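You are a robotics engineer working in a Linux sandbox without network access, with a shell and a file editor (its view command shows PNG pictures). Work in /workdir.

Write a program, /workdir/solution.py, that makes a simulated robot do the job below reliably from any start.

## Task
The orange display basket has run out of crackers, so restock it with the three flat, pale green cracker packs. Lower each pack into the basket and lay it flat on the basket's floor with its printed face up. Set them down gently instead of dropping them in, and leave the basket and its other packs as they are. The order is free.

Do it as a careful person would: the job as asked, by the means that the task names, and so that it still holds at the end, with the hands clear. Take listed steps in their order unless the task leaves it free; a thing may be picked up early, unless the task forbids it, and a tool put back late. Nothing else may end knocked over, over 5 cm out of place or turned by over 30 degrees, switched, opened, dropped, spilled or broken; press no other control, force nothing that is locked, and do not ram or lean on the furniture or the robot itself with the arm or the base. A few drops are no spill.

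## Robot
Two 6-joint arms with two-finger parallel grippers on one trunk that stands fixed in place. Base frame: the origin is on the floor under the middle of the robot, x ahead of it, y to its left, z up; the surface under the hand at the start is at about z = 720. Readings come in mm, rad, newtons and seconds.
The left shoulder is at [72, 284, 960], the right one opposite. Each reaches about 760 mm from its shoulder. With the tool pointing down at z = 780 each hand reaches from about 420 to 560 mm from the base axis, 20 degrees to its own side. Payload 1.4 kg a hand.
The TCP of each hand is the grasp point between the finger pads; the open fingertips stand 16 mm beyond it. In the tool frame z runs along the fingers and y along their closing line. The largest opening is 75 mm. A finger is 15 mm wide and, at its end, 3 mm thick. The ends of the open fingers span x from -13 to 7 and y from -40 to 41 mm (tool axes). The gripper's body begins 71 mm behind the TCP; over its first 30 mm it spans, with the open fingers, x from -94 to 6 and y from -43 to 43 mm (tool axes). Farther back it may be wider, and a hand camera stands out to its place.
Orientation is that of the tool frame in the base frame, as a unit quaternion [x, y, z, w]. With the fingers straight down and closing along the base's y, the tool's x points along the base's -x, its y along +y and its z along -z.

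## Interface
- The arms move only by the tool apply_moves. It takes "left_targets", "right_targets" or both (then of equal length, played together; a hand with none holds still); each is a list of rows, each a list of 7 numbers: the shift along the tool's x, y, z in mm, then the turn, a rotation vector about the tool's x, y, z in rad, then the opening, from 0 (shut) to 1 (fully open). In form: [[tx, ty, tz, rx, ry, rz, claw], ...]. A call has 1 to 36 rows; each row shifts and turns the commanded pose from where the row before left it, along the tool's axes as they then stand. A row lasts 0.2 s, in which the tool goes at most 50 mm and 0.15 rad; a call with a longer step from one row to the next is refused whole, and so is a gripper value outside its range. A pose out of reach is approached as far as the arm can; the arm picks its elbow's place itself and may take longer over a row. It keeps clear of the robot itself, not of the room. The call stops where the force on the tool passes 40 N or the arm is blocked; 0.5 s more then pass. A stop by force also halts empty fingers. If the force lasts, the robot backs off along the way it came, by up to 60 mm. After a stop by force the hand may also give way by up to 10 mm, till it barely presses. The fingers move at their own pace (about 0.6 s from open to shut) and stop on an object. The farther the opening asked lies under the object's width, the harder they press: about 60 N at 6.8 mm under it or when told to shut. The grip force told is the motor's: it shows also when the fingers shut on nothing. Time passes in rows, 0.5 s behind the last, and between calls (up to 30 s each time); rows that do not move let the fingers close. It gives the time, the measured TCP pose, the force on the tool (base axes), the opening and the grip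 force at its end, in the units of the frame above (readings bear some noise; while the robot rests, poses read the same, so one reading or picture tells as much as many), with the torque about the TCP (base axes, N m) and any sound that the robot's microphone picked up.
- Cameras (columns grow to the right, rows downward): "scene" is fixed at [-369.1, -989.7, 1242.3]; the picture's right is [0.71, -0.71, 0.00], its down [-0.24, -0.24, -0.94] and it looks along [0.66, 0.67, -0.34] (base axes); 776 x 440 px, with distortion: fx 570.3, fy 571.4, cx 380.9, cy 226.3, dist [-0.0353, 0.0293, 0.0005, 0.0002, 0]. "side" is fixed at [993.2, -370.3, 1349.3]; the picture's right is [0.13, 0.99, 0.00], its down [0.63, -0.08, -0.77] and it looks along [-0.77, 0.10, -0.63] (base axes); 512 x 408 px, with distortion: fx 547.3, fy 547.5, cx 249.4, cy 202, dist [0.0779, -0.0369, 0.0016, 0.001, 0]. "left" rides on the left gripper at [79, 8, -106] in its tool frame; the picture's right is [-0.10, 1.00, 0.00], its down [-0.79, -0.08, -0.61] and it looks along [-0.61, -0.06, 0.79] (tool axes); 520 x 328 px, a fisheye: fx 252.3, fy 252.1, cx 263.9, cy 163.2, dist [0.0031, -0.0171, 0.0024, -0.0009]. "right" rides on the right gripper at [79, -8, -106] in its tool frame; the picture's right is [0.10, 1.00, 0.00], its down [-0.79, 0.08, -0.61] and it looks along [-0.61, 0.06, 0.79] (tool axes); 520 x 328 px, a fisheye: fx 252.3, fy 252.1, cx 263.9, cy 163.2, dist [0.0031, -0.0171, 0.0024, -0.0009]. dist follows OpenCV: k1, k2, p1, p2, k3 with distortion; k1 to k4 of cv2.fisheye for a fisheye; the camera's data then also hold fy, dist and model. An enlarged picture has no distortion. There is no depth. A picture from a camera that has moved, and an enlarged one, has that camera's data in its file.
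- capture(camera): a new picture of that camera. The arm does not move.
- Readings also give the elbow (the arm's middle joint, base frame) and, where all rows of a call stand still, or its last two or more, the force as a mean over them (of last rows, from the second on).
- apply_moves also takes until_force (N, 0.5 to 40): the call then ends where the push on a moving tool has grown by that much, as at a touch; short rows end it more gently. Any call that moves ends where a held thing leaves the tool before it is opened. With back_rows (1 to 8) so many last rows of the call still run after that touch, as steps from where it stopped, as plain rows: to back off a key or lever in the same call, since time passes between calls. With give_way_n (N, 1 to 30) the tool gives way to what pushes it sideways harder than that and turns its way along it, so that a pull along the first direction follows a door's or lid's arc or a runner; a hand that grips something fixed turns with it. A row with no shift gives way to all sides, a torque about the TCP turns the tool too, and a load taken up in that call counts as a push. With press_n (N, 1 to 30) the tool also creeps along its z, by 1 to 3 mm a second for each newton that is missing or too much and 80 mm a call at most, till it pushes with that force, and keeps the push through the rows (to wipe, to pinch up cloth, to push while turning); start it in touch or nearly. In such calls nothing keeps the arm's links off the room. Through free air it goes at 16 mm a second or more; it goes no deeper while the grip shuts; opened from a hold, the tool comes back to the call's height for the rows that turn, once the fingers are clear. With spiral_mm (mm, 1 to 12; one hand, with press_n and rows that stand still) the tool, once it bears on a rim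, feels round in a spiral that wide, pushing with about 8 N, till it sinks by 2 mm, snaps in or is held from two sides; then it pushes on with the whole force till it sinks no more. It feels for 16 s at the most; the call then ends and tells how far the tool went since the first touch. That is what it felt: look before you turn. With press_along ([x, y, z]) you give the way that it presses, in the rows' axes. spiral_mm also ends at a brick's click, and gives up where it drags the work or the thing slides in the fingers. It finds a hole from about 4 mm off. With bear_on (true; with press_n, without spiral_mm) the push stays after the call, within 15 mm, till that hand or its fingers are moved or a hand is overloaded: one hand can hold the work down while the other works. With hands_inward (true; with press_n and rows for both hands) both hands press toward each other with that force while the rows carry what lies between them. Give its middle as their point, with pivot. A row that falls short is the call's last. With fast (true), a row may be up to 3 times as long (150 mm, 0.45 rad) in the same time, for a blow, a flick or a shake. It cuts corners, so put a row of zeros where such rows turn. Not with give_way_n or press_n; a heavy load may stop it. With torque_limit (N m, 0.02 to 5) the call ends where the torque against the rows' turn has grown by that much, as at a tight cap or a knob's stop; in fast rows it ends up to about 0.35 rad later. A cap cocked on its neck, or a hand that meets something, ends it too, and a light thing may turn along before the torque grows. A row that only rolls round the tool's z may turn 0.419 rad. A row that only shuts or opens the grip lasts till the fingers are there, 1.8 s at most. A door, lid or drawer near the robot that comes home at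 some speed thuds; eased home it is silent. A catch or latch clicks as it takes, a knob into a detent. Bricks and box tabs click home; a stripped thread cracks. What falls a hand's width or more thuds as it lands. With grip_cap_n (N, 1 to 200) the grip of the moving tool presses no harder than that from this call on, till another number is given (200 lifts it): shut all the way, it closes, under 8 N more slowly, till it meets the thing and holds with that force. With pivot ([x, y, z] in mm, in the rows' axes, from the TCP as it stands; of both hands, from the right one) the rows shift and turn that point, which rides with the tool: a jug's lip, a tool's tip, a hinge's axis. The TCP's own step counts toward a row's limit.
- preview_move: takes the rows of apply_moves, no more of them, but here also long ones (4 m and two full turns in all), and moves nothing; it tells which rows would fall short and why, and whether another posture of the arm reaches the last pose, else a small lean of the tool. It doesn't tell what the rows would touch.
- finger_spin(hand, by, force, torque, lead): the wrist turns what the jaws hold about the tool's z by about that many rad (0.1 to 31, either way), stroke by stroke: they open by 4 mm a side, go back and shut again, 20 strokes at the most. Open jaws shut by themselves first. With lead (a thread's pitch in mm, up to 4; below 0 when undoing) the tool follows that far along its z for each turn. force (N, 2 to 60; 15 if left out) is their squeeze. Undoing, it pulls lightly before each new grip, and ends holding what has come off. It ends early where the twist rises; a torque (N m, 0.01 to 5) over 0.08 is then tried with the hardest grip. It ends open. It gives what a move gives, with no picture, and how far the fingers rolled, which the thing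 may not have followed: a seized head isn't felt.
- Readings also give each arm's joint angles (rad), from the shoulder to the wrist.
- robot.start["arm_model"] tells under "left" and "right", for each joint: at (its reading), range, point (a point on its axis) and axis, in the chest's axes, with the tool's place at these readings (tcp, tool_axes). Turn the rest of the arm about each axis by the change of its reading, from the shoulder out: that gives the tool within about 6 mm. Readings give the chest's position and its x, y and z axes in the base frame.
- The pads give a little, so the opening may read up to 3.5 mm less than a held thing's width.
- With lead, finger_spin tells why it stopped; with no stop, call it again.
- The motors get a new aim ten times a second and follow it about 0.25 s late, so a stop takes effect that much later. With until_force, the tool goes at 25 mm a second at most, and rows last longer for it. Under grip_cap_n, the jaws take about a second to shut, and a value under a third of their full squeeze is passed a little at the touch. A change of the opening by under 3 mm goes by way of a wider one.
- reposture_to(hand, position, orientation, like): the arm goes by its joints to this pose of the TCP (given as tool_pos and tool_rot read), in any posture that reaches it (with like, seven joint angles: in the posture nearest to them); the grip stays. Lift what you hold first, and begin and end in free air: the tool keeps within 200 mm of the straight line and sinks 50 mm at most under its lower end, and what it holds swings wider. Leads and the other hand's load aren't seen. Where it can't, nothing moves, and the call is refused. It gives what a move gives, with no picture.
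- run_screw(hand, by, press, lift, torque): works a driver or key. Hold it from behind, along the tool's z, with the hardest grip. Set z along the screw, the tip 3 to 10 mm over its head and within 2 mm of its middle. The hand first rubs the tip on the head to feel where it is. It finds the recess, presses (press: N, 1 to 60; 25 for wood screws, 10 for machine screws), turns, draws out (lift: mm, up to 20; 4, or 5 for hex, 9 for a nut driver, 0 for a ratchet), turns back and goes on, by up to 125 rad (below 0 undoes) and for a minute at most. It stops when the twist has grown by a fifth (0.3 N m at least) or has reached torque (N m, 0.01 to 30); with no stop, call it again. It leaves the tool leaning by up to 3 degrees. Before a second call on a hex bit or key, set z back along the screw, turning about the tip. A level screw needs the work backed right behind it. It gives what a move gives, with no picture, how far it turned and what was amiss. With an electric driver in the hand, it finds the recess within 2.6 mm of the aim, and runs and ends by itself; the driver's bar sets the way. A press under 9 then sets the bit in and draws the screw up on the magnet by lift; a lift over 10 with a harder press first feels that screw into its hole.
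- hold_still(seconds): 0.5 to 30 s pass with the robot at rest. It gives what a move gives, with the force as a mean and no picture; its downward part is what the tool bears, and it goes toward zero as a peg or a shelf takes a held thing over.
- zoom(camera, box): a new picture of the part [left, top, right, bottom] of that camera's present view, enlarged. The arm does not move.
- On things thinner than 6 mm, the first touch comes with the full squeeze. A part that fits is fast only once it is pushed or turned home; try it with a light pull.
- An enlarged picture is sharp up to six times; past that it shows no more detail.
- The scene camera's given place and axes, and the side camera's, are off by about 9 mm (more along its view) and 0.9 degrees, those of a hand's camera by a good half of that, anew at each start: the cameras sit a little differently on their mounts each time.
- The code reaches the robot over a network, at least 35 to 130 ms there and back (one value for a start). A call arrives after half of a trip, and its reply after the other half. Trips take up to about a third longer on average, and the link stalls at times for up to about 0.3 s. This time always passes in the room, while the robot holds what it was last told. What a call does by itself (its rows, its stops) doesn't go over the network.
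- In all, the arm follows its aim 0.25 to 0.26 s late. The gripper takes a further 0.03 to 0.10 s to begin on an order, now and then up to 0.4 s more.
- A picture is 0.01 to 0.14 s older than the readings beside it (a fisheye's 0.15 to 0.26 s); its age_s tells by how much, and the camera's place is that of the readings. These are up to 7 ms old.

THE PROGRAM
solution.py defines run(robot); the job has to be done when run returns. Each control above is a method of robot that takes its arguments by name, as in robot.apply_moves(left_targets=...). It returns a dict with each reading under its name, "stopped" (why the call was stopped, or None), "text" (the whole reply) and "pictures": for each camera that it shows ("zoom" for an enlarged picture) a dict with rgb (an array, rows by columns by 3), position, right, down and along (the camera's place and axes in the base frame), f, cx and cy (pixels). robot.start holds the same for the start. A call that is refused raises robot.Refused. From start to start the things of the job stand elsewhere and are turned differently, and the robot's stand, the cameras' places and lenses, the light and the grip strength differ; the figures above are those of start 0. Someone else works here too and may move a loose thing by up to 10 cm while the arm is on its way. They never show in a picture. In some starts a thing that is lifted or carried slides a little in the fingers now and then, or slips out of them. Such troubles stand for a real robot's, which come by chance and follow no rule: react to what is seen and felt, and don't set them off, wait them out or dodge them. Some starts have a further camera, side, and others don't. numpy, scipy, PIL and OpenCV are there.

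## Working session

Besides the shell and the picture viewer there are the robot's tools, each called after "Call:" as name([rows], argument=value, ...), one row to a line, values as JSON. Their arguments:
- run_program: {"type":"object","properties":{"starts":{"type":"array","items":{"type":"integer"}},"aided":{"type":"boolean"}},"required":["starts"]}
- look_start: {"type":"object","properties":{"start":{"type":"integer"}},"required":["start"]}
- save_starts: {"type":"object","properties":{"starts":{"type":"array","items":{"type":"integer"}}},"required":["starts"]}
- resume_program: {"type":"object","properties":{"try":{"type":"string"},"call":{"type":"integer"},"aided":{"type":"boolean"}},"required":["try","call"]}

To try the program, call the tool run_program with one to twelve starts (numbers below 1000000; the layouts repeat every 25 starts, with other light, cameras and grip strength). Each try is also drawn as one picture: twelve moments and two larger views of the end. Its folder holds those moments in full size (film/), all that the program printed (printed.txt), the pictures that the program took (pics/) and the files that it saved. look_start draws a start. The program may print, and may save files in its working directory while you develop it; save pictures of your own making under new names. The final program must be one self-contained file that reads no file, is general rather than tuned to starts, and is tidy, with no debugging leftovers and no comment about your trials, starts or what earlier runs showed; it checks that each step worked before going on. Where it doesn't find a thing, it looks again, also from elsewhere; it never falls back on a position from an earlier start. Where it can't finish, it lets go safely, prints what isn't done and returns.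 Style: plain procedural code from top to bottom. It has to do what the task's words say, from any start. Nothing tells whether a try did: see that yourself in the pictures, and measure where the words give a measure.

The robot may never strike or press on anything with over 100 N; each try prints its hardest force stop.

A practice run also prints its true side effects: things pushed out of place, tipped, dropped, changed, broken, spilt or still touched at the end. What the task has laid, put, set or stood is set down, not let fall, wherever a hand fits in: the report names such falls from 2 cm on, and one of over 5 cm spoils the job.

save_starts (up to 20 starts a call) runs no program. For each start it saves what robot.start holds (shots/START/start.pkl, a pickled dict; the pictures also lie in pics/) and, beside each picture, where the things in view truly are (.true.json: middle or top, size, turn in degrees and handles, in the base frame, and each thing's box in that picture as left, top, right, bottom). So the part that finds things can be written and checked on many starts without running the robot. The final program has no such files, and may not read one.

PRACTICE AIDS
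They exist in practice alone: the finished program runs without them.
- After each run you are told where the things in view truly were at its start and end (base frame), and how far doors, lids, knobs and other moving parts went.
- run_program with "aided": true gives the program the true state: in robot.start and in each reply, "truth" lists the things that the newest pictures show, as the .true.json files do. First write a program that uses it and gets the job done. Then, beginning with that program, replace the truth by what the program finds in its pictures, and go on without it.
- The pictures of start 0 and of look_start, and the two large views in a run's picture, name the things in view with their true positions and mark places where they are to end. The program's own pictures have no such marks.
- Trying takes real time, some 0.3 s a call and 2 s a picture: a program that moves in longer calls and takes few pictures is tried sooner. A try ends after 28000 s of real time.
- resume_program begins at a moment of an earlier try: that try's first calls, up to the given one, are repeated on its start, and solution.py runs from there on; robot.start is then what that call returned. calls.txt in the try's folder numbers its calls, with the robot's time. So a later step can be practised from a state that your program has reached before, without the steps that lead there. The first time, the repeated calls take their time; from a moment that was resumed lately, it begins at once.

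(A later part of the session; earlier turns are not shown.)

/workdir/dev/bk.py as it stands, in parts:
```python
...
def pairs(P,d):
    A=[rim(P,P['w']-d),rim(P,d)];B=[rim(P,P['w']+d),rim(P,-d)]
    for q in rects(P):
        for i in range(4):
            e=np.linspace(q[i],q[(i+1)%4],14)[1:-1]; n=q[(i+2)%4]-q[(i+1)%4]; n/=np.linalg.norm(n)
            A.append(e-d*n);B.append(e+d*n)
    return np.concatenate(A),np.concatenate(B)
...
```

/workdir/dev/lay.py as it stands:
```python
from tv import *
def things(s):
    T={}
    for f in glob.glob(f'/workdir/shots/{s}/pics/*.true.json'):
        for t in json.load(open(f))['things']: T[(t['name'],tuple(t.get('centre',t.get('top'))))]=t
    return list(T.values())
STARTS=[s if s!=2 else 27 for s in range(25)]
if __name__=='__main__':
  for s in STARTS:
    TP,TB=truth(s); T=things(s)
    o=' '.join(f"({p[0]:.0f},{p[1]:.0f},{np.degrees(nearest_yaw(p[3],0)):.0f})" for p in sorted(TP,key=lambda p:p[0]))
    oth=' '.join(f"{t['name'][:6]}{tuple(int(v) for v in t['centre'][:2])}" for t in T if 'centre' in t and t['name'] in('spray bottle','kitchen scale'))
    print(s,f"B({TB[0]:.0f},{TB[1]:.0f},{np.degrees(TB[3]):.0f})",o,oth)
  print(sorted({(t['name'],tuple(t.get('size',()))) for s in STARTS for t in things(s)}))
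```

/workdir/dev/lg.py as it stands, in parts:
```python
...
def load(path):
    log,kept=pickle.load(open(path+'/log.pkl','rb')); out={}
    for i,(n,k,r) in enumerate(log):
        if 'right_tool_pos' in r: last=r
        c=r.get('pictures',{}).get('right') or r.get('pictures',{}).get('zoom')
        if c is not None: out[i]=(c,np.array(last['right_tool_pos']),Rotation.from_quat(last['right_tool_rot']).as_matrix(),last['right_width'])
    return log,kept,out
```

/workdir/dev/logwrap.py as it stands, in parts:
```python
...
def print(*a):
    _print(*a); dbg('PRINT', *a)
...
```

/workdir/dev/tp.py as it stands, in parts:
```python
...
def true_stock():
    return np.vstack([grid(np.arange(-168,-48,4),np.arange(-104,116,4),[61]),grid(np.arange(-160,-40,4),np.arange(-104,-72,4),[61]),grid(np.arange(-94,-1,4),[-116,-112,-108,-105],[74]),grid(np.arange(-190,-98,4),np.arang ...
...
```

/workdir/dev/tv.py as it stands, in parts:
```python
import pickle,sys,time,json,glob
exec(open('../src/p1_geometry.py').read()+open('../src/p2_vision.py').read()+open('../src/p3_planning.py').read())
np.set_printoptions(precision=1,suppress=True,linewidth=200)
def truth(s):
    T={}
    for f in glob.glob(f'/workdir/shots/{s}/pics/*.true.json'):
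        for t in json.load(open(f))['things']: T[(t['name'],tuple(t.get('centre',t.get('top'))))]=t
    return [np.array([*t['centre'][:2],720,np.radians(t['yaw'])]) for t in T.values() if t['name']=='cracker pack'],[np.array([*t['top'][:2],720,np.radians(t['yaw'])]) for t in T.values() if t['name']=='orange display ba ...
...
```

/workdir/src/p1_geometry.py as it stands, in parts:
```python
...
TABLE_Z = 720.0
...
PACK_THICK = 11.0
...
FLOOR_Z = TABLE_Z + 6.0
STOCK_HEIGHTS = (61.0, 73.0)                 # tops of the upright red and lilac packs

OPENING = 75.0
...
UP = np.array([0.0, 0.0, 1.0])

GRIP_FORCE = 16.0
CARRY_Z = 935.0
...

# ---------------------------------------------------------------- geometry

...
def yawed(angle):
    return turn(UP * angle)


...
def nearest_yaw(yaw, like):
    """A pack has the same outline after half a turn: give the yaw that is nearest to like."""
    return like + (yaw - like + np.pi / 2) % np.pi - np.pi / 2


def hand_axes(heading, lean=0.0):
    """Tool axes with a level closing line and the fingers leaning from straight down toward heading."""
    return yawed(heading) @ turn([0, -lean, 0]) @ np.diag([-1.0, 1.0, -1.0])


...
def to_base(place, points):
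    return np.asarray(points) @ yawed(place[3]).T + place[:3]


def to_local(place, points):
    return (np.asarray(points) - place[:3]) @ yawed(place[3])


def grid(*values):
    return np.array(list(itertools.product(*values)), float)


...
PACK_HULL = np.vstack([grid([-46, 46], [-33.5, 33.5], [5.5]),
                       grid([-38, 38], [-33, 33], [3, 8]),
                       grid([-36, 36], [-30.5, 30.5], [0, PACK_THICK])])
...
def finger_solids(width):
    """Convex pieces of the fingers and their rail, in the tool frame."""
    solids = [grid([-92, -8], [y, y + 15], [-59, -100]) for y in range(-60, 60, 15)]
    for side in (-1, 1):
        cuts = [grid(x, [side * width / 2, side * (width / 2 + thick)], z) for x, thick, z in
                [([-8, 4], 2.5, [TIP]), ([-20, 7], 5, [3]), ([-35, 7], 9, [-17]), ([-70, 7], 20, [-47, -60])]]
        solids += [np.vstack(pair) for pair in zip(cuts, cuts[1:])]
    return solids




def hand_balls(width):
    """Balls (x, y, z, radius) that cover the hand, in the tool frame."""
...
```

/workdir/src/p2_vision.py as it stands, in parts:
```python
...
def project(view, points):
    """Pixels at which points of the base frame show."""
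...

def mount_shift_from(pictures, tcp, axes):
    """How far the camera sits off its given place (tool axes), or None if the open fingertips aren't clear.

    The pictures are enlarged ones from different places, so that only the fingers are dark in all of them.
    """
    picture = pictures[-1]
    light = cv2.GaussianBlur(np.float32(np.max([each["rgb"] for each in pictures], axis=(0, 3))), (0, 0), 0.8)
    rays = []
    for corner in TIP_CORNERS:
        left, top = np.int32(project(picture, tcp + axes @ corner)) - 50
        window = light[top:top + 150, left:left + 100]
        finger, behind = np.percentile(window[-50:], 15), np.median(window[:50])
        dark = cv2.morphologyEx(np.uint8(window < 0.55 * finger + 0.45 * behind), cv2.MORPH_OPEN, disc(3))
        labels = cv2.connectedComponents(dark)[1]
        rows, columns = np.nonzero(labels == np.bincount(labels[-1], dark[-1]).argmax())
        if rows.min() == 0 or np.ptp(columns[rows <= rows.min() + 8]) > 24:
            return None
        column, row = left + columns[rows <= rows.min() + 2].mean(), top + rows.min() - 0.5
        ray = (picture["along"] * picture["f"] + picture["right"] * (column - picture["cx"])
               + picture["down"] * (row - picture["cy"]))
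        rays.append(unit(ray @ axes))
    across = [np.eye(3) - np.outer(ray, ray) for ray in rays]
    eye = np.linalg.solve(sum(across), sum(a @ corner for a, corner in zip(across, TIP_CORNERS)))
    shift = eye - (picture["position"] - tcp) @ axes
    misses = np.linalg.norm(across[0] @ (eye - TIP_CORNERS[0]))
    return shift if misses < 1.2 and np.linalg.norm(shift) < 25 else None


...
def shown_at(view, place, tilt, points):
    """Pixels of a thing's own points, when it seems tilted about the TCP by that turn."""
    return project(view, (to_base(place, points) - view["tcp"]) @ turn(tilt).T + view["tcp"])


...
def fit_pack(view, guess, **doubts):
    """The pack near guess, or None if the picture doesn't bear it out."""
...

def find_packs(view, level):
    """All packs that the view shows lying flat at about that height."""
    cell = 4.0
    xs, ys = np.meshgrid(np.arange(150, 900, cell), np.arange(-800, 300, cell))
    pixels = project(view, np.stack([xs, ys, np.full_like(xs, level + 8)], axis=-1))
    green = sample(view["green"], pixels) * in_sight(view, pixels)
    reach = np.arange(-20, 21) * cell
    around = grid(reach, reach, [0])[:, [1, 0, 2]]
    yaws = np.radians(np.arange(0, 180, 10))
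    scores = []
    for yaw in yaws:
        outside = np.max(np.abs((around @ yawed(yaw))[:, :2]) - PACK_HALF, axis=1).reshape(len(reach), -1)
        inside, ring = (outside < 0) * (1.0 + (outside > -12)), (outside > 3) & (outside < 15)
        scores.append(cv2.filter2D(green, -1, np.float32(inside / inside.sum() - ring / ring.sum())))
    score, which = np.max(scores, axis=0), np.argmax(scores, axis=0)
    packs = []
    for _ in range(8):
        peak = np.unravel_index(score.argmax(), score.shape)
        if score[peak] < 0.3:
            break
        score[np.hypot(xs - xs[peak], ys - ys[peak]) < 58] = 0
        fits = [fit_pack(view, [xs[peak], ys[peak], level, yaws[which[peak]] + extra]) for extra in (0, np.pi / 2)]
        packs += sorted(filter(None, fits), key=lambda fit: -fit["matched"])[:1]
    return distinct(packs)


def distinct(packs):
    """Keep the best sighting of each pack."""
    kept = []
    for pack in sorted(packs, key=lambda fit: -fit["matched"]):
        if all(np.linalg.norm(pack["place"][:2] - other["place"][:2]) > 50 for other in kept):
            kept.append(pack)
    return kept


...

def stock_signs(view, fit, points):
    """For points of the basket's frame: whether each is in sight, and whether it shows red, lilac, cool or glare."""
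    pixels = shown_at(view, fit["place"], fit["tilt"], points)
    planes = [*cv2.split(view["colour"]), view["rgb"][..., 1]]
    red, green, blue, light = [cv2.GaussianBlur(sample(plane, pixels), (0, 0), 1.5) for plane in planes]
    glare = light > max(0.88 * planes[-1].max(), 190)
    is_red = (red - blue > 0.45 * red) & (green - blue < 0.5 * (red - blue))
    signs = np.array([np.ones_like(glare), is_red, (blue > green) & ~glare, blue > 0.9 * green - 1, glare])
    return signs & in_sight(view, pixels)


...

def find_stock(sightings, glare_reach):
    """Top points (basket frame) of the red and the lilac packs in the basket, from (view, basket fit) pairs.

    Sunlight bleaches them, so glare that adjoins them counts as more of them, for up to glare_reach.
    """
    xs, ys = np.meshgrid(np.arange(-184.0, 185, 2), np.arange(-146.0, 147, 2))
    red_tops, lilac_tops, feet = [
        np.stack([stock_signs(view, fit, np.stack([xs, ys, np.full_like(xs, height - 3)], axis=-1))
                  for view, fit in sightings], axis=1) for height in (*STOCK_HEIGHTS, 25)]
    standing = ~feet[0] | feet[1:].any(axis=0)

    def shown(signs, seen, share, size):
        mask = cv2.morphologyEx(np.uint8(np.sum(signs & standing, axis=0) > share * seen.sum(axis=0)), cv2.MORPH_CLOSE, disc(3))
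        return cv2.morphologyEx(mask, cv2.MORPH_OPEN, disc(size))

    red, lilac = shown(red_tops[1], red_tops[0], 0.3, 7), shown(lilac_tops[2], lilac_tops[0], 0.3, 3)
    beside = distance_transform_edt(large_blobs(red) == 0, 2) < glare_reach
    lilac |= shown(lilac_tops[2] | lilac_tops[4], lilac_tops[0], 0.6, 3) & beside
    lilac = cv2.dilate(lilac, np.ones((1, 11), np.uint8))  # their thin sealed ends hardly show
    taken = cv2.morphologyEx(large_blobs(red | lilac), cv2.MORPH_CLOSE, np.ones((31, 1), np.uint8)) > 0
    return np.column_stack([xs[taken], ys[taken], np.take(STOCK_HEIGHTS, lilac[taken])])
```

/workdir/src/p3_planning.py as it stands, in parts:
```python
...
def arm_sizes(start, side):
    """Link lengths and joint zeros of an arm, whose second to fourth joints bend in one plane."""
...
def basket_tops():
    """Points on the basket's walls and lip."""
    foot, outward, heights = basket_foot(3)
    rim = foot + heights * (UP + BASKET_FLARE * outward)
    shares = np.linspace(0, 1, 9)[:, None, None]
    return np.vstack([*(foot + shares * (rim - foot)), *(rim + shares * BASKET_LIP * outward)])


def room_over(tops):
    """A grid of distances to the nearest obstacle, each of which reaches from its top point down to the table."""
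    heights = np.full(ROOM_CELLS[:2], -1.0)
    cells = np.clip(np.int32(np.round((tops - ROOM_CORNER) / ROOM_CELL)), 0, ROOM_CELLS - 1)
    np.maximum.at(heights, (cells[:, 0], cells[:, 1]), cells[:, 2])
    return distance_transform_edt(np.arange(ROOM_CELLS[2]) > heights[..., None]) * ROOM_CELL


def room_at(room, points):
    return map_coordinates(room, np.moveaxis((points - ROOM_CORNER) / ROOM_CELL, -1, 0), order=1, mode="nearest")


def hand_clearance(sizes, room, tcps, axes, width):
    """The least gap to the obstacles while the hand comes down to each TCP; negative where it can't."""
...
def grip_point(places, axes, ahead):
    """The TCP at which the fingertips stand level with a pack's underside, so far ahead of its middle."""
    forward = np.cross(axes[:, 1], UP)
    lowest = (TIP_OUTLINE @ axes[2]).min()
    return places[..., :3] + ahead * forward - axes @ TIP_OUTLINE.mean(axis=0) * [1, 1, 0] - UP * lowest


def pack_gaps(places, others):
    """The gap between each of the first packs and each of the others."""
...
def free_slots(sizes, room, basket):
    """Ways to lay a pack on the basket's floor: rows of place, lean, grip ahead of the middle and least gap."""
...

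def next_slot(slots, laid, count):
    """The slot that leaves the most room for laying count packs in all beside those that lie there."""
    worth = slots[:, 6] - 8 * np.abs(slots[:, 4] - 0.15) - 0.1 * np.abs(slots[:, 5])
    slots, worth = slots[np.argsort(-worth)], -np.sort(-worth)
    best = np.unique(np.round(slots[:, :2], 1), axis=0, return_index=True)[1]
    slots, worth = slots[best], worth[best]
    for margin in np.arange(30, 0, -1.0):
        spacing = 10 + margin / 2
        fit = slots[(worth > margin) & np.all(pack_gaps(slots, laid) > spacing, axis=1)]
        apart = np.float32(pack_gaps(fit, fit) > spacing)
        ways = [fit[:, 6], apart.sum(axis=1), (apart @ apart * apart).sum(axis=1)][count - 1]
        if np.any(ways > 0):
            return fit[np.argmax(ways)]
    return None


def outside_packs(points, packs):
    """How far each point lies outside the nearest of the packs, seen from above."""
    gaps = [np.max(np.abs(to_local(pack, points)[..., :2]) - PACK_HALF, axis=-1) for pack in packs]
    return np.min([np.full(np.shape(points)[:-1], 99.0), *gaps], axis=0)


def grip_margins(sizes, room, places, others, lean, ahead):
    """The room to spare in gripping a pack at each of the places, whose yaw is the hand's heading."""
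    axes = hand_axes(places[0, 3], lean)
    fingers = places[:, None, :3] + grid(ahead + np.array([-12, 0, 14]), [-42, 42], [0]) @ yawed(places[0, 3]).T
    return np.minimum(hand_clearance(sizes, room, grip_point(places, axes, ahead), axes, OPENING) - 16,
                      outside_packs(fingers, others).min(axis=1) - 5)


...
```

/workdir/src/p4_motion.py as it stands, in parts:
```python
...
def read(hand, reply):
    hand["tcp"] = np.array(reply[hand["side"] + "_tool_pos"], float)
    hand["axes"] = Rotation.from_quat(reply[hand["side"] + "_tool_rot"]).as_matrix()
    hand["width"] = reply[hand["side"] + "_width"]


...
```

```bash
cd /workdir && cp -r src dev/src_v1 && python3 - <<'E'
p='src/p1_geometry.py'; s=open(p).read()
a=s.index('GRIP_FORCE = '); b=s.index('# ---------------------------------------------------------------- geometry')
s=s[:a]+'''GRIP_FORCE = 45.0
CARRY_Z = 935.0                             # the hand and its load pass over the basket's rim at this height
LEANS = (0.0, 0.1, 0.2, 0.3, 0.4, 0.5)      # of the hand that holds a level pack
GRIPS_AHEAD = (0.0, -20.0, 20.0)            # where along its length a pack may be gripped
SLIDE_LEANS = (0.3, 0.45, 0.55, 0.65, 0.75, 0.1)
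SLIDE_OPENING = 30.0
SLIDE_FORCE = 3.0
SAFE_CORNER = np.array([460.0, -540.0])     # nothing is slid past this toward the table's edges

ROOM_CELL = 4.0                             # the grid on which clearances are reckoned
ROOM_CORNER = np.array([120.0, -720.0, TABLE_Z])
ROOM_CELLS = np.array([185, 230, 60])

# Poses to look from, as x, y, z, heading and lean of the hand; later ones serve when earlier ones don't.
TABLE_VIEWS = [(320, -440, 990, 0.0, 0.0), (430, -440, 970, 0.0, 0.15), (230, -420, 990, 0.0, -0.1),
               (330, -560, 970, -0.6, 0.1), (530, -380, 945, 0.0, 0.35)]
BASKET_VIEWS = [(390, -100, 975, 0.0, 0.1), (300, -100, 990, 0.0, 0.0), (450, -200, 950, 1.3, 0.1),
                (330, 0, 960, 0.6, 0.2)]
LEFT_REST = np.array([300.0, 300.0, 1000.0])


'''+s[b:]
s=s.replace('STOCK_HEIGHTS = (61.0, 73.0)                 #','STOCK_HEIGHTS = (61.0, 73.0)                #').replace('    return solids\n\n\n\n\n','    return solids\n\n\n')
s=s.replace('''def grid(*values):''','''def places_in_base(frame, places):
    places = np.reshape(places, (-1, 4))
    return np.column_stack([to_base(frame, places[:, :3]), places[:, 3] + frame[3]])


def distance(place, other):
    return np.linalg.norm(place[:2] - other[:2])


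def grid(*values):''')
open(p,'w').write(s)

p='src/p2_vision.py'; s=open(p).read()
s=s.replace('''def mount_shift_from(''','''def view_in_frame(view, origin, axes):
    """The same view, told in a frame with that origin and those axes."""
    points = {key: (view[key] - origin) @ axes for key in ("tcp", "position")}
    return dict(view, **points, **{key: view[key] @ axes for key in ("right", "down", "along")})


def mount_shift_from(''')
s=s.replace('''def find_packs(view, level):
    """All packs that the view shows lying flat at about that height."""
    cell = 4.0
    xs, ys = np.meshgrid(np.arange(150, 900, cell), np.arange(-800, 300, cell))''','''def find_packs(view, low, high, level, **doubts):
    """All packs that the view shows lying flat between two corners, at about that height."""
    cell = 4.0
    xs, ys = np.meshgrid(np.arange(low[0], high[0], cell), np.arange(low[1], high[1], cell))''')
s=s.replace('''        fits = [fit_pack(view, [xs[peak], ys[peak], level, yaws[which[peak]] + extra]) for extra in (0, np.pi / 2)]
''','''        guesses = [[xs[peak], ys[peak], level, yaws[which[peak]] + extra] for extra in (0, np.pi / 2)]
        fits = [fit_pack(view, guess, **doubts) for guess in guesses]
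''')
s=s.replace('np.linalg.norm(pack["place"][:2] - other["place"][:2]) > 50','distance(pack["place"], other["place"]) > 50')
s=s.replace('''def stock_signs(view, fit, points):
    """For points of the basket's frame: whether each is in sight, and whether it shows red, lilac, cool or glare."""
    pixels = shown_at(view, fit["place"], fit["tilt"], points)''','''def stock_signs(view, points):
    """For each point: whether it is in sight, and whether it shows red, lilac, a cool grey or glare."""
    pixels = project(view, points)''')
s=s.replace('''def find_stock(sightings, glare_reach):
    """Top points (basket frame) of the red and the lilac packs in the basket, from (view, basket fit) pairs.''','''def find_stock(views, glare_reach):
    """Top points of the red and the lilac packs in the basket, from views in the basket's frame.''')
s=s.replace('''stock_signs(view, fit, np.stack([xs, ys, np.full_like(xs, height - 3)], axis=-1))
                  for view, fit in sightings]''','''stock_signs(view, np.stack([xs, ys, np.full_like(xs, height - 3)], axis=-1))
                  for view in views]''')
open(p,'w').write(s)

p='src/p3_planning.py'; s=open(p).read()
a=s.index('def next_slot'); b=s.index('def outside_packs')
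s=s[:a]+'''def best_slots(slots, laid, count):
    """Slots that leave about the most room for count more packs in all: one for each hold, the best first."""
    worth = slots[:, 6] - 8 * np.abs(slots[:, 4] - 0.15) - 0.1 * np.abs(slots[:, 5])
    beside = pack_gaps(slots, laid).min(axis=1, initial=99)
    found, least = {}, 2
    for margin in range(30, 0, -1):
        if margin < least:
            break
        spacing = 10 + margin / 2
        fit = slots[(worth > margin) & (beside > spacing)]
        _, first, which = np.unique(np.round(fit[:, :2]) @ [1, 1j], return_index=True, return_inverse=True)
        apart = np.float32(pack_gaps(fit[first], fit[first]) > spacing)
        ways = [np.eye(len(first)), apart, apart @ apart * apart][count - 1].sum(axis=1)[which]
        for slot in fit[np.argsort(-ways * fit[:, 6])][:np.count_nonzero(ways)]:
            found.setdefault(tuple(slot[4:6]), slot)
            least = max(least, 0.8 * margin)
    return list(found.values())


'''+s[b:]
a=s.index('def grip_margins')
s=s[:a]+'''def can_grip(sizes, room, places, others, hold, margin):
    """Whether there is room to grip a pack at each of the places, whose yaw is the hand's heading."""
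    lean, ahead = hold
    axes = hand_axes(places[0, 3], lean)
    fingers = places[:, None, :3] + grid(ahead + np.array([-12, 0, 14]), [-42, 42], [0]) @ yawed(places[0, 3]).T
    return ((hand_clearance(sizes, room, grip_point(places, axes, ahead), axes, OPENING) > margin)
            & (outside_packs(fingers, others).min(axis=1) > 5))


def both_ways(place):
    """A pack's place with either end taken as its front."""
    return [np.array([*place[:3], nearest_yaw(place[3], like)]) for like in (-np.pi / 2, np.pi / 2)]


def plan_grip(sizes, room, pack, others, hold, margin):
    """The pack's place, with the yaw at which the hand can grip it; None if there is none."""
    ways = [way for way in both_ways(pack) if can_grip(sizes, room, way[None], others, hold, margin)[0]]
    return min(ways, key=lambda way: abs(way[3]), default=None)


def useful_shifts(sizes, room, pack, others, hold, margin):
    """Straight, unhindered shifts after which a pack can be gripped, the shortest first."""
    shifts = grid(np.arange(-300, 101, 15), np.arange(-180, 121, 15), [0], [0])
    shifts = shifts[np.argsort(np.linalg.norm(shifts, axis=1))][1:]
    shifts = shifts[np.all((pack + shifts)[:, :2] >= np.minimum(pack[:2], SAFE_CORNER), axis=1)]
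    least_gaps = np.minimum(pack_gaps(pack[None], others) - 2, 6)
    for share in np.linspace(0, 1, 9):
        shifts = shifts[np.all(pack_gaps(pack + share * shifts, others) >= least_gaps, axis=1)]
    if not len(shifts):
        return shifts[:, :3]
    errors = np.array([[0, 0, 0, 0], [30, 0, 0, 0], [0, 15, 0, 0], [-10, -10, 0, 0]])
    good = [[can_grip(sizes, room, way + shifts + error, others, hold, margin) for error in errors]
            for way in both_ways(pack)]
    return shifts[np.all(good, axis=1).any(axis=0), :3]


def plan_slide(sizes, room, pack, others, hold, margin):
    """How to slide a pack to where it can be gripped: the hand's heading, its hold and the shift; or None."""
    shifts = useful_shifts(sizes, room, pack, others, hold, margin)
    bearing = np.arctan2(*(pack[:2] - sizes["base"][:2])[::-1])
    for ahead, swing, lean in itertools.product((0, -12, -20), (0, 0.4, -0.4, 0.8, -0.8, 1.2, 1.6), SLIDE_LEANS):
        axes = hand_axes(bearing + swing, lean)
        press = grip_point(pack, axes, ahead) + UP * PACK_THICK
        free = shifts
        for share in (0, 0.3, 0.6, 1):
            free = free[hand_clearance(sizes, room, press + share * free, axes, SLIDE_OPENING) > margin]
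        if len(free):
            return bearing + swing, (lean, ahead), free[0]
    return None


def plan_step(sizes, room, slots, packs, caution):
    """The next thing to do: a grip with the slot that it suits, else a slide; None if there is neither."""
    choices = [(pack, np.delete(packs, i, axis=0)) for i, pack in enumerate(packs)]
    for margin in (32 + caution, 24, 16):
        for slot, (pack, others) in itertools.product(slots, choices):
            grip = plan_grip(sizes, room, pack, others, slot[4:6], margin)
            if grip is not None:
                return {"pack": grip, "slot": slot}
        for (pack, others), slot in itertools.product(choices, sorted(slots, key=lambda slot: -slot[4])[:3]):
            slide = plan_slide(sizes, room, pack, others, slot[4:6], margin)
            if slide:
                return {"pack": pack, "slide": slide}
    return None
'''
open(p,'w').write(s)
E
cd dev; cat > ts.py <<'E'
from tp import *
import sys
sizes=arm_sizes(pickle.load(open('../shots/0/start.pkl','rb')),'right')
rng=np.random.default_rng(int(sys.argv[1])); mover=int(sys.argv[2])
for s in STARTS:
    TP,TB=truth(s); t=time.time(); TB=TB+rng.normal(0,1,4)*[4,4,0,.04]
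    room=room_over(to_base(TB,np.vstack([basket_tops(),true_stock()+[4,0,0]])))
    slots=free_slots(sizes,room,TB); packs=np.array(sorted(map(list,TP))); laid=np.zeros((0,4)); o=''; tm=0
    moved=False
    for it in range(12):
        if not len(packs): break
        t=time.time()
        seen=packs+rng.normal(0,1,4)*[5,5,0,.03]
        B=best_slots(slots,laid,len(packs)); st=plan_step(sizes,room,B,seen,0); tm=max(tm,time.time()-t)
        if st is None: o+=f' NONE slots {len(B)} {packs[:,[0,1,3]].ravel()}'; break
        i=np.argmin([distance(p,st['pack']) for p in packs])
        if mover and not moved and rng.random()<.5:
            for _ in range(100):
                a=rng.random()*6.28; q=packs[i]+np.array([np.cos(a),np.sin(a),0,0])*rng.uniform(50,100)
                outl=to_base(q,PACK_HULL)
                if q[0]>335 and np.hypot(q[0]-72,q[1]+284)<650 and pack_gaps(q[None],np.delete(packs,i,0)).min(initial=9)>5 and room_at(room,outl).min()>0: packs[i]=q; moved=True; o+=' MOVE'; break
            continue
        if 'slot' in st:
            sl=st['slot']; laid=np.vstack([laid,sl[:4]+rng.normal(0,1,4)*[4,4,0,.03]]); packs=np.delete(packs,i,0); o+=f" G(l{sl[4]} a{sl[5]:.0f} g{sl[6]:.0f})"
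        else:
            h,(l,a),sh=st['slide']; packs[i,:3]+=sh; o+=f" S(h{h:.1f} l{l} a{a} {sh[0]:.0f},{sh[1]:.0f})"
    print(s,o,f'{tm:.1f}s')
E
python3 ts.py 0 0
```

```text
0  G(l0.0 a0 g19) G(l0.3 a-20 g21) S(h1.1 l0.75 a-20 0,-60) G(l0.2 a-20 g16) 0.7s
1  G(l0.1 a-20 g23) G(l0.2 a0 g19) S(h-0.4 l0.45 a0 -45,-15) G(l0.4 a-20 g35) 0.3s
27  G(l0.5 a0 g15) G(l0.1 a20 g31) S(h0.7 l0.75 a0 -135,-45) G(l0.0 a0 g18) 0.6s
3  G(l0.3 a-20 g23) G(l0.0 a20 g17) G(l0.2 a0 g18) 0.2s
4  G(l0.2 a0 g17) S(h1.0 l0.75 a0 -30,-120) G(l0.3 a0 g17) S(h0.6 l0.75 a-20 -75,-30) G(l0.3 a20 g30) 0.5s
5  G(l0.2 a0 g17) G(l0.4 a-20 g17) S(h1.1 l0.75 a-12 -90,-45) G(l0.2 a0 g17) 0.5s
6  G(l0.5 a0 g15) G(l0.2 a0 g13) S(h-0.1 l0.45 a0 -75,0) G(l0.2 a-20 g37) 0.4s
7  G(l0.3 a-20 g23) G(l0.0 a20 g23) S(h-0.1 l0.65 a0 -120,-45) G(l0.1 a0 g13) 0.3s
8  G(l0.5 a0 g16) G(l0.2 a-20 g33) S(h-0.1 l0.45 a0 -90,-15) G(l0.3 a0 g18) 0.7s
9  G(l0.2 a0 g18) G(l0.5 a-20 g23) S(h1.4 l0.65 a0 -15,-45) G(l0.0 a-20 g34) 0.4s
10  G(l0.5 a0 g15) G(l0.2 a-20 g33) S(h0.3 l0.75 a0 -90,-30) G(l0.2 a0 g17) 0.6s
11  G(l0.3 a-20 g23) S(h1.4 l0.65 a0 45,-60) G(l0.1 a20 g19) S(h0.7 l0.75 a-12 -120,-30) G(l0.2 a-20 g22) 3.4s
12  G(l0.0 a20 g23) S(h1.0 l0.65 a0 -30,-105) G(l0.2 a0 g13) S(h-0.2 l0.55 a0 -105,-90) G(l0.2 a-20 g34) 0.4s
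13  G(l0.2 a0 g13) G(l0.3 a-20 g19) S(h-0.2 l0.45 a0 -90,-30) G(l0.2 a-20 g37) 1.1s
14  G(l0.0 a20 g23) G(l0.5 a-20 g29) S(h-0.1 l0.75 a0 -135,-105) G(l0.3 a0 g14) 0.2s
15  G(l0.1 a0 g18) G(l0.5 a20 g28) S(h-0.1 l0.55 a0 -60,-15) G(l0.3 a0 g23) 0.6s
16  G(l0.2 a20 g16) G(l0.4 a0 g15) S(h1.1 l0.55 a0 0,-75) G(l0.2 a0 g27) 0.5s
17  G(l0.5 a0 g23) G(l0.1 a0 g18) S(h1.0 l0.75 a-12 0,-75) G(l0.1 a0 g25) 0.5s
18  G(l0.2 a0 g18) S(h-0.2 l0.3 a0 0,-120) G(l0.2 a0 g17) S(h0.3 l0.65 a0 -105,-60) G(l0.1 a-20 g39) 0.5s
19  G(l0.5 a0 g15) G(l0.1 a-20 g18) S(h0.2 l0.55 a0 0,-30) G(l0.2 a-20 g26) 0.3s
20  G(l0.5 a0 g15) G(l0.2 a0 g13) S(h-0.1 l0.3 a0 -60,-15) G(l0.2 a-20 g37) 0.9s
21  G(l0.3 a0 g12) NONE slots 0 [ 602.  -383.    -2.5  622.  -496.    -3. ] 0.3s
22  G(l0.3 a-20 g24) G(l0.0 a0 g17) S(h1.1 l0.75 a-12 -60,-30) G(l0.2 a-20 g23) 0.5s
23  G(l0.1 a0 g14) G(l0.3 a-20 g26) S(h-0.2 l0.75 a0 -180,-75) G(l0.2 a0 g27) 0.6s
24  G(l0.0 a20 g23) G(l0.1 a0 g23) S(h-0.2 l0.65 a0 -90,-60) G(l0.2 a-20 g28) 0.4s
```

```bash
cd /workdir/dev; cat > ts2.py <<'E'
from tp import *
import tv
sizes=arm_sizes(pickle.load(open('../shots/0/start.pkl','rb')),'right')
for name,GA,LE in [('base',(0.,-20.,20.),LEANS),('a30',(0.,-15.,15.,-28.,28.),LEANS)]:
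  tv.GRIPS_AHEAD=GA; tv.LEANS=LE; print(name)
  for s in (21,19,6,11,14,0):
    rng=np.random.default_rng(1); o=''; t=time.time()
    for k in range(5):
        TP,TB=truth(s); TB=TB+rng.normal(0,1,4)*[4,4,0,.04]
        room=room_over(to_base(TB,np.vstack([basket_tops(),true_stock()+[4,0,0]])))
        slots=free_slots(sizes,room,TB); laid=np.zeros((0,4)); o+=' |'
        for n in (3,2,1):
            B=best_slots(slots,laid,n)
            if not B: o+=' NONE'; break
            sl=B[0]; laid=np.vstack([laid,sl[:4]+rng.normal(0,1,4)*[4,4,0,.03]]); o+=f" {sl[6]:.0f}"
            if k==0: o+=f"{to_local(TB,sl[:3])[:2].round()}h{(np.degrees(sl[3])+180)%360-180:.0f},l{sl[4]},a{sl[5]:.0f}"
    print(s,o,round((time.time()-t)/5,1))
E
python3 ts2.py
```

```text
base
21  | 12[ 73. -85.]h3,l0.3,a0 37[39. -0.]h3,l0.2,a-20 12[39. 85.]h3,l0.4,a0 | 12 12 18 | 12 37 19 | 12 37 13 | 11 37 12 0.7
19  | 13[ 19. -36.]h88,l0.2,a0 16[124. -64.]h-2,l0.3,a-20 26[39. 71.]h-2,l0.3,a0 | 16 15 33 | 16 17 26 | 16 20 26 | 16 13 37 1.2
6  | 18[ 25. -43.]h91,l0.1,a0 16[25. 73.]h91,l0.1,a-20 15[124.  35.]h1,l0.5,a0 | 15 18 26 | 15 15 18 | 16 18 19 | 15 12 33 1.5
11  | 17[ 25. -43.]h-3,l0.1,a0 23[111.  73.]h-3,l0.4,a-20 23[111. -43.]h-3,l0.0,a20 | 17 21 27 | 17 23 12 | 23 23 18 | 17 23 35 1.2
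14  | 23[111.  49.]h84,l0.0,a20 13[11. 28.]h-6,l0.2,a0 27[105. -73.]h84,l0.3,a-20 | 18 17 19 | 19 18 21 | 18 16 20 | 23 20 34 1.1
0  | 18[25. 55.]h-3,l0.2,a0 23[111.  73.]h-3,l0.4,a-20 40[ 80. -61.]h-3,l0.0,a0 | 16 18 33 | 18 17 32 | 23 23 18 | 18 17 26 1.6
a30
21  | 12[ 73. -85.]h3,l0.3,a0 37[39. -0.]h3,l0.2,a-15 12[39. 85.]h3,l0.4,a0 | 12 12 12 | 12 37 19 | 12 37 13 | 11 37 12 1.0
19  | 16[124. -64.]h-2,l0.3,a-15 18[ 25. -36.]h88,l0.2,a0 26[39. 71.]h-2,l0.3,a0 | 16 15 33 | 16 18 26 | 16 20 26 | 16 13 37 1.5
6  | 18[ 25. -43.]h91,l0.1,a0 17[25. 73.]h91,l0.1,a-28 15[124.  35.]h1,l0.5,a0 | 15 18 26 | 13 21 26 | 18 15 33 | 15 12 33 1.7
11  | 17[ 25. -43.]h-3,l0.1,a0 23[111.  73.]h-3,l0.3,a-28 23[111. -43.]h-3,l0.1,a28 | 17 21 27 | 17 23 12 | 23 23 18 | 17 23 35 1.6
14  | 23[111. -73.]h84,l0.3,a-28 17[117.  36.]h84,l0.1,a15 18[17. 28.]h-6,l0.2,a0 | 18 17 19 | 19 17 26 | 18 16 20 | 23 20 34 1.5
0  | 18[25. 55.]h-3,l0.2,a0 23[111.  73.]h-3,l0.3,a-28 40[ 80. -61.]h-3,l0.0,a0 | 16 18 33 | 18 17 32 | 23 23 18 | 18 17 26 2.1
```

```bash
cd /workdir; grep -n 'slide' runs/008_start14/dbg.txt | head -20 | cut -c1-150; awk '/slide plan/{c++} c>=1' runs/008_start14/dbg.txt | grep -B16 -A8 -m1 '    slide' | cut -c1-150
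```

```text
35:[67 86s] slide plan [438.8 -367.7 720. 0.6] -0.17710112283351426 0.3 0 [0. -30. 0.]
47:[87 107s]     slide [439.2 -380.4 748.5] [8.4 4.2 16.8] [-3.8 2.3 8.5]
48:[88 108s]     slide [442.9 -395.8 748.8] [12.1 3.8 17.1] [-3.3 3.1 8.2]
94:[156 180s] slide plan [716.5 -348.9 720. 1.9] -0.07444114161804793 0.75 0 [-165. -90. 0.]
98:[165 196s] slide plan [716.1 -348.5 720. 1.9] -0.07400578659114133 0.75 0 [-165. -90. 0.]
102:[174 213s] slide plan [716.5 -349.7 720. 1.9] -0.0757446275091101 0.75 0 [-165. -90. 0.]
106:[183 229s] slide plan [716.4 -349.8 720. 1.9] -0.07588416089161974 0.75 0 [-165. -90. 0.]
116:[201 250s]     slide [693.1 -377.4 751.3] [15.4 -0.8 21. ] [9.5 -1.2 -0.5]
117:[202 251s]     slide [664.7 -389.9 744.8] [10.6 -0.4 14.5] [4.8 -0.6 -0.2]
118:[203 252s]     slide [642.4 -400. 740.5] [11.9 2.3 10.2] [8.8 0.0 -2.0]
119:[204 253s]     slide [618.9 -413.6 740.2] [11.9 1.6 9.9] [2.5 1.4 -0.6]
120:[205 255s]     slide [596. -427.1 740.3] [12.6 1. 10. ] [7.6 0.3 -2.1]
121:[206 256s]     slide [572.8 -440.3 740.5] [13. 0.6 10.2] [5.9 0.6 -1.4]
122:[207 257s]     slide [549.4 -453.5 740.4] [13.2 0.3 10.1] [7.5 -1.8 -3.1]
128:[215 268s] slide plan [720.1 -350.2 720. 1.9] -0.07611532294371028 0.75 0 [-180. -90. 0.]
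132:[224 285s] slide plan [719.3 -350.3 720. 1.9] -0.07628450639561497 0.75 0 [-180. -90. 0.]
[67 86s] slide plan [438.8 -367.7 720. 0.6] -0.17710112283351426 0.3 0 [0. -30. 0.]
[72 92s]   home 100.0 [444.7 -371.3 720.4] [33.3] [0.4 -1.1] 0.99 [4.9 -3.1 -99.2]
[75 94s]   home 42.43 [443.6 -373.9 722. ] [32.9] [1.5 -0.3] 1.0 [-1.7 -2.6 -41.4]
[77 96s]   home 18.0 [442.7 -373.3 721. ] [33.4] [1.8 -1.1] 0.94 [1.1 0.7 -17.4]
[79 100s]     td [1.6 -0.8 13.8] [3.3 -1.2 6. ]
[80 101s]     td [1. -0.7 11.3] [3.7 -1.7 7. ]
[81 102s]     td [1.2 -0.6 7.8] [4.6 -2.3 7. ]
[82 103s]     td [0.3 0. 3.4] [4.6 -2.1 6.1]
[83 103s]     td [0.5 -0.2 0.9] [4.9 -2.3 7.1]
[84 104s]     td [0.4 -0.1 0.6] [5.2 -2.4 10.3]
[85 105s]     td [0.6 -0.2 0.4] [5.6 -2.7 13.6]
[86 106s]     td [0.6 -0.4 -0. ] [5.9 -3.1 16.7]
[87 107s]     slide [439.2 -380.4 748.5] [8.4 4.2 16.8] [-3.8 2.3 8.5]
[88 108s]     slide [442.9 -395.8 748.8] [12.1 3.8 17.1] [-3.3 3.1 8.2]
[89 109s]     up [-9. -2.9 3.1]
[90 110s]     up [-2.1 -2.8 9.8]
[91 111s]     up [-0.7 -2.8 15.5]
[93 114s] slot [117.5 -30.4 6. 4.7] [414.6 -46.3 726. 7.9 0.2 0. 16.4]
[96 119s] packs [439.7 -391. 720. 0.6 716. -349.6 720. 1.9]
[101 125s]   home 110.0 [441. -388.9 720.1] [32.5] [-0.4 -3. ] 1.0 [1.5 1.7 -110.7]
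[104 127s]   home 56.48 [442.9 -389.8 719.7] [32.6] [0.2 -2.6] 0.97 [0.6 -1.6 -58.7]
```

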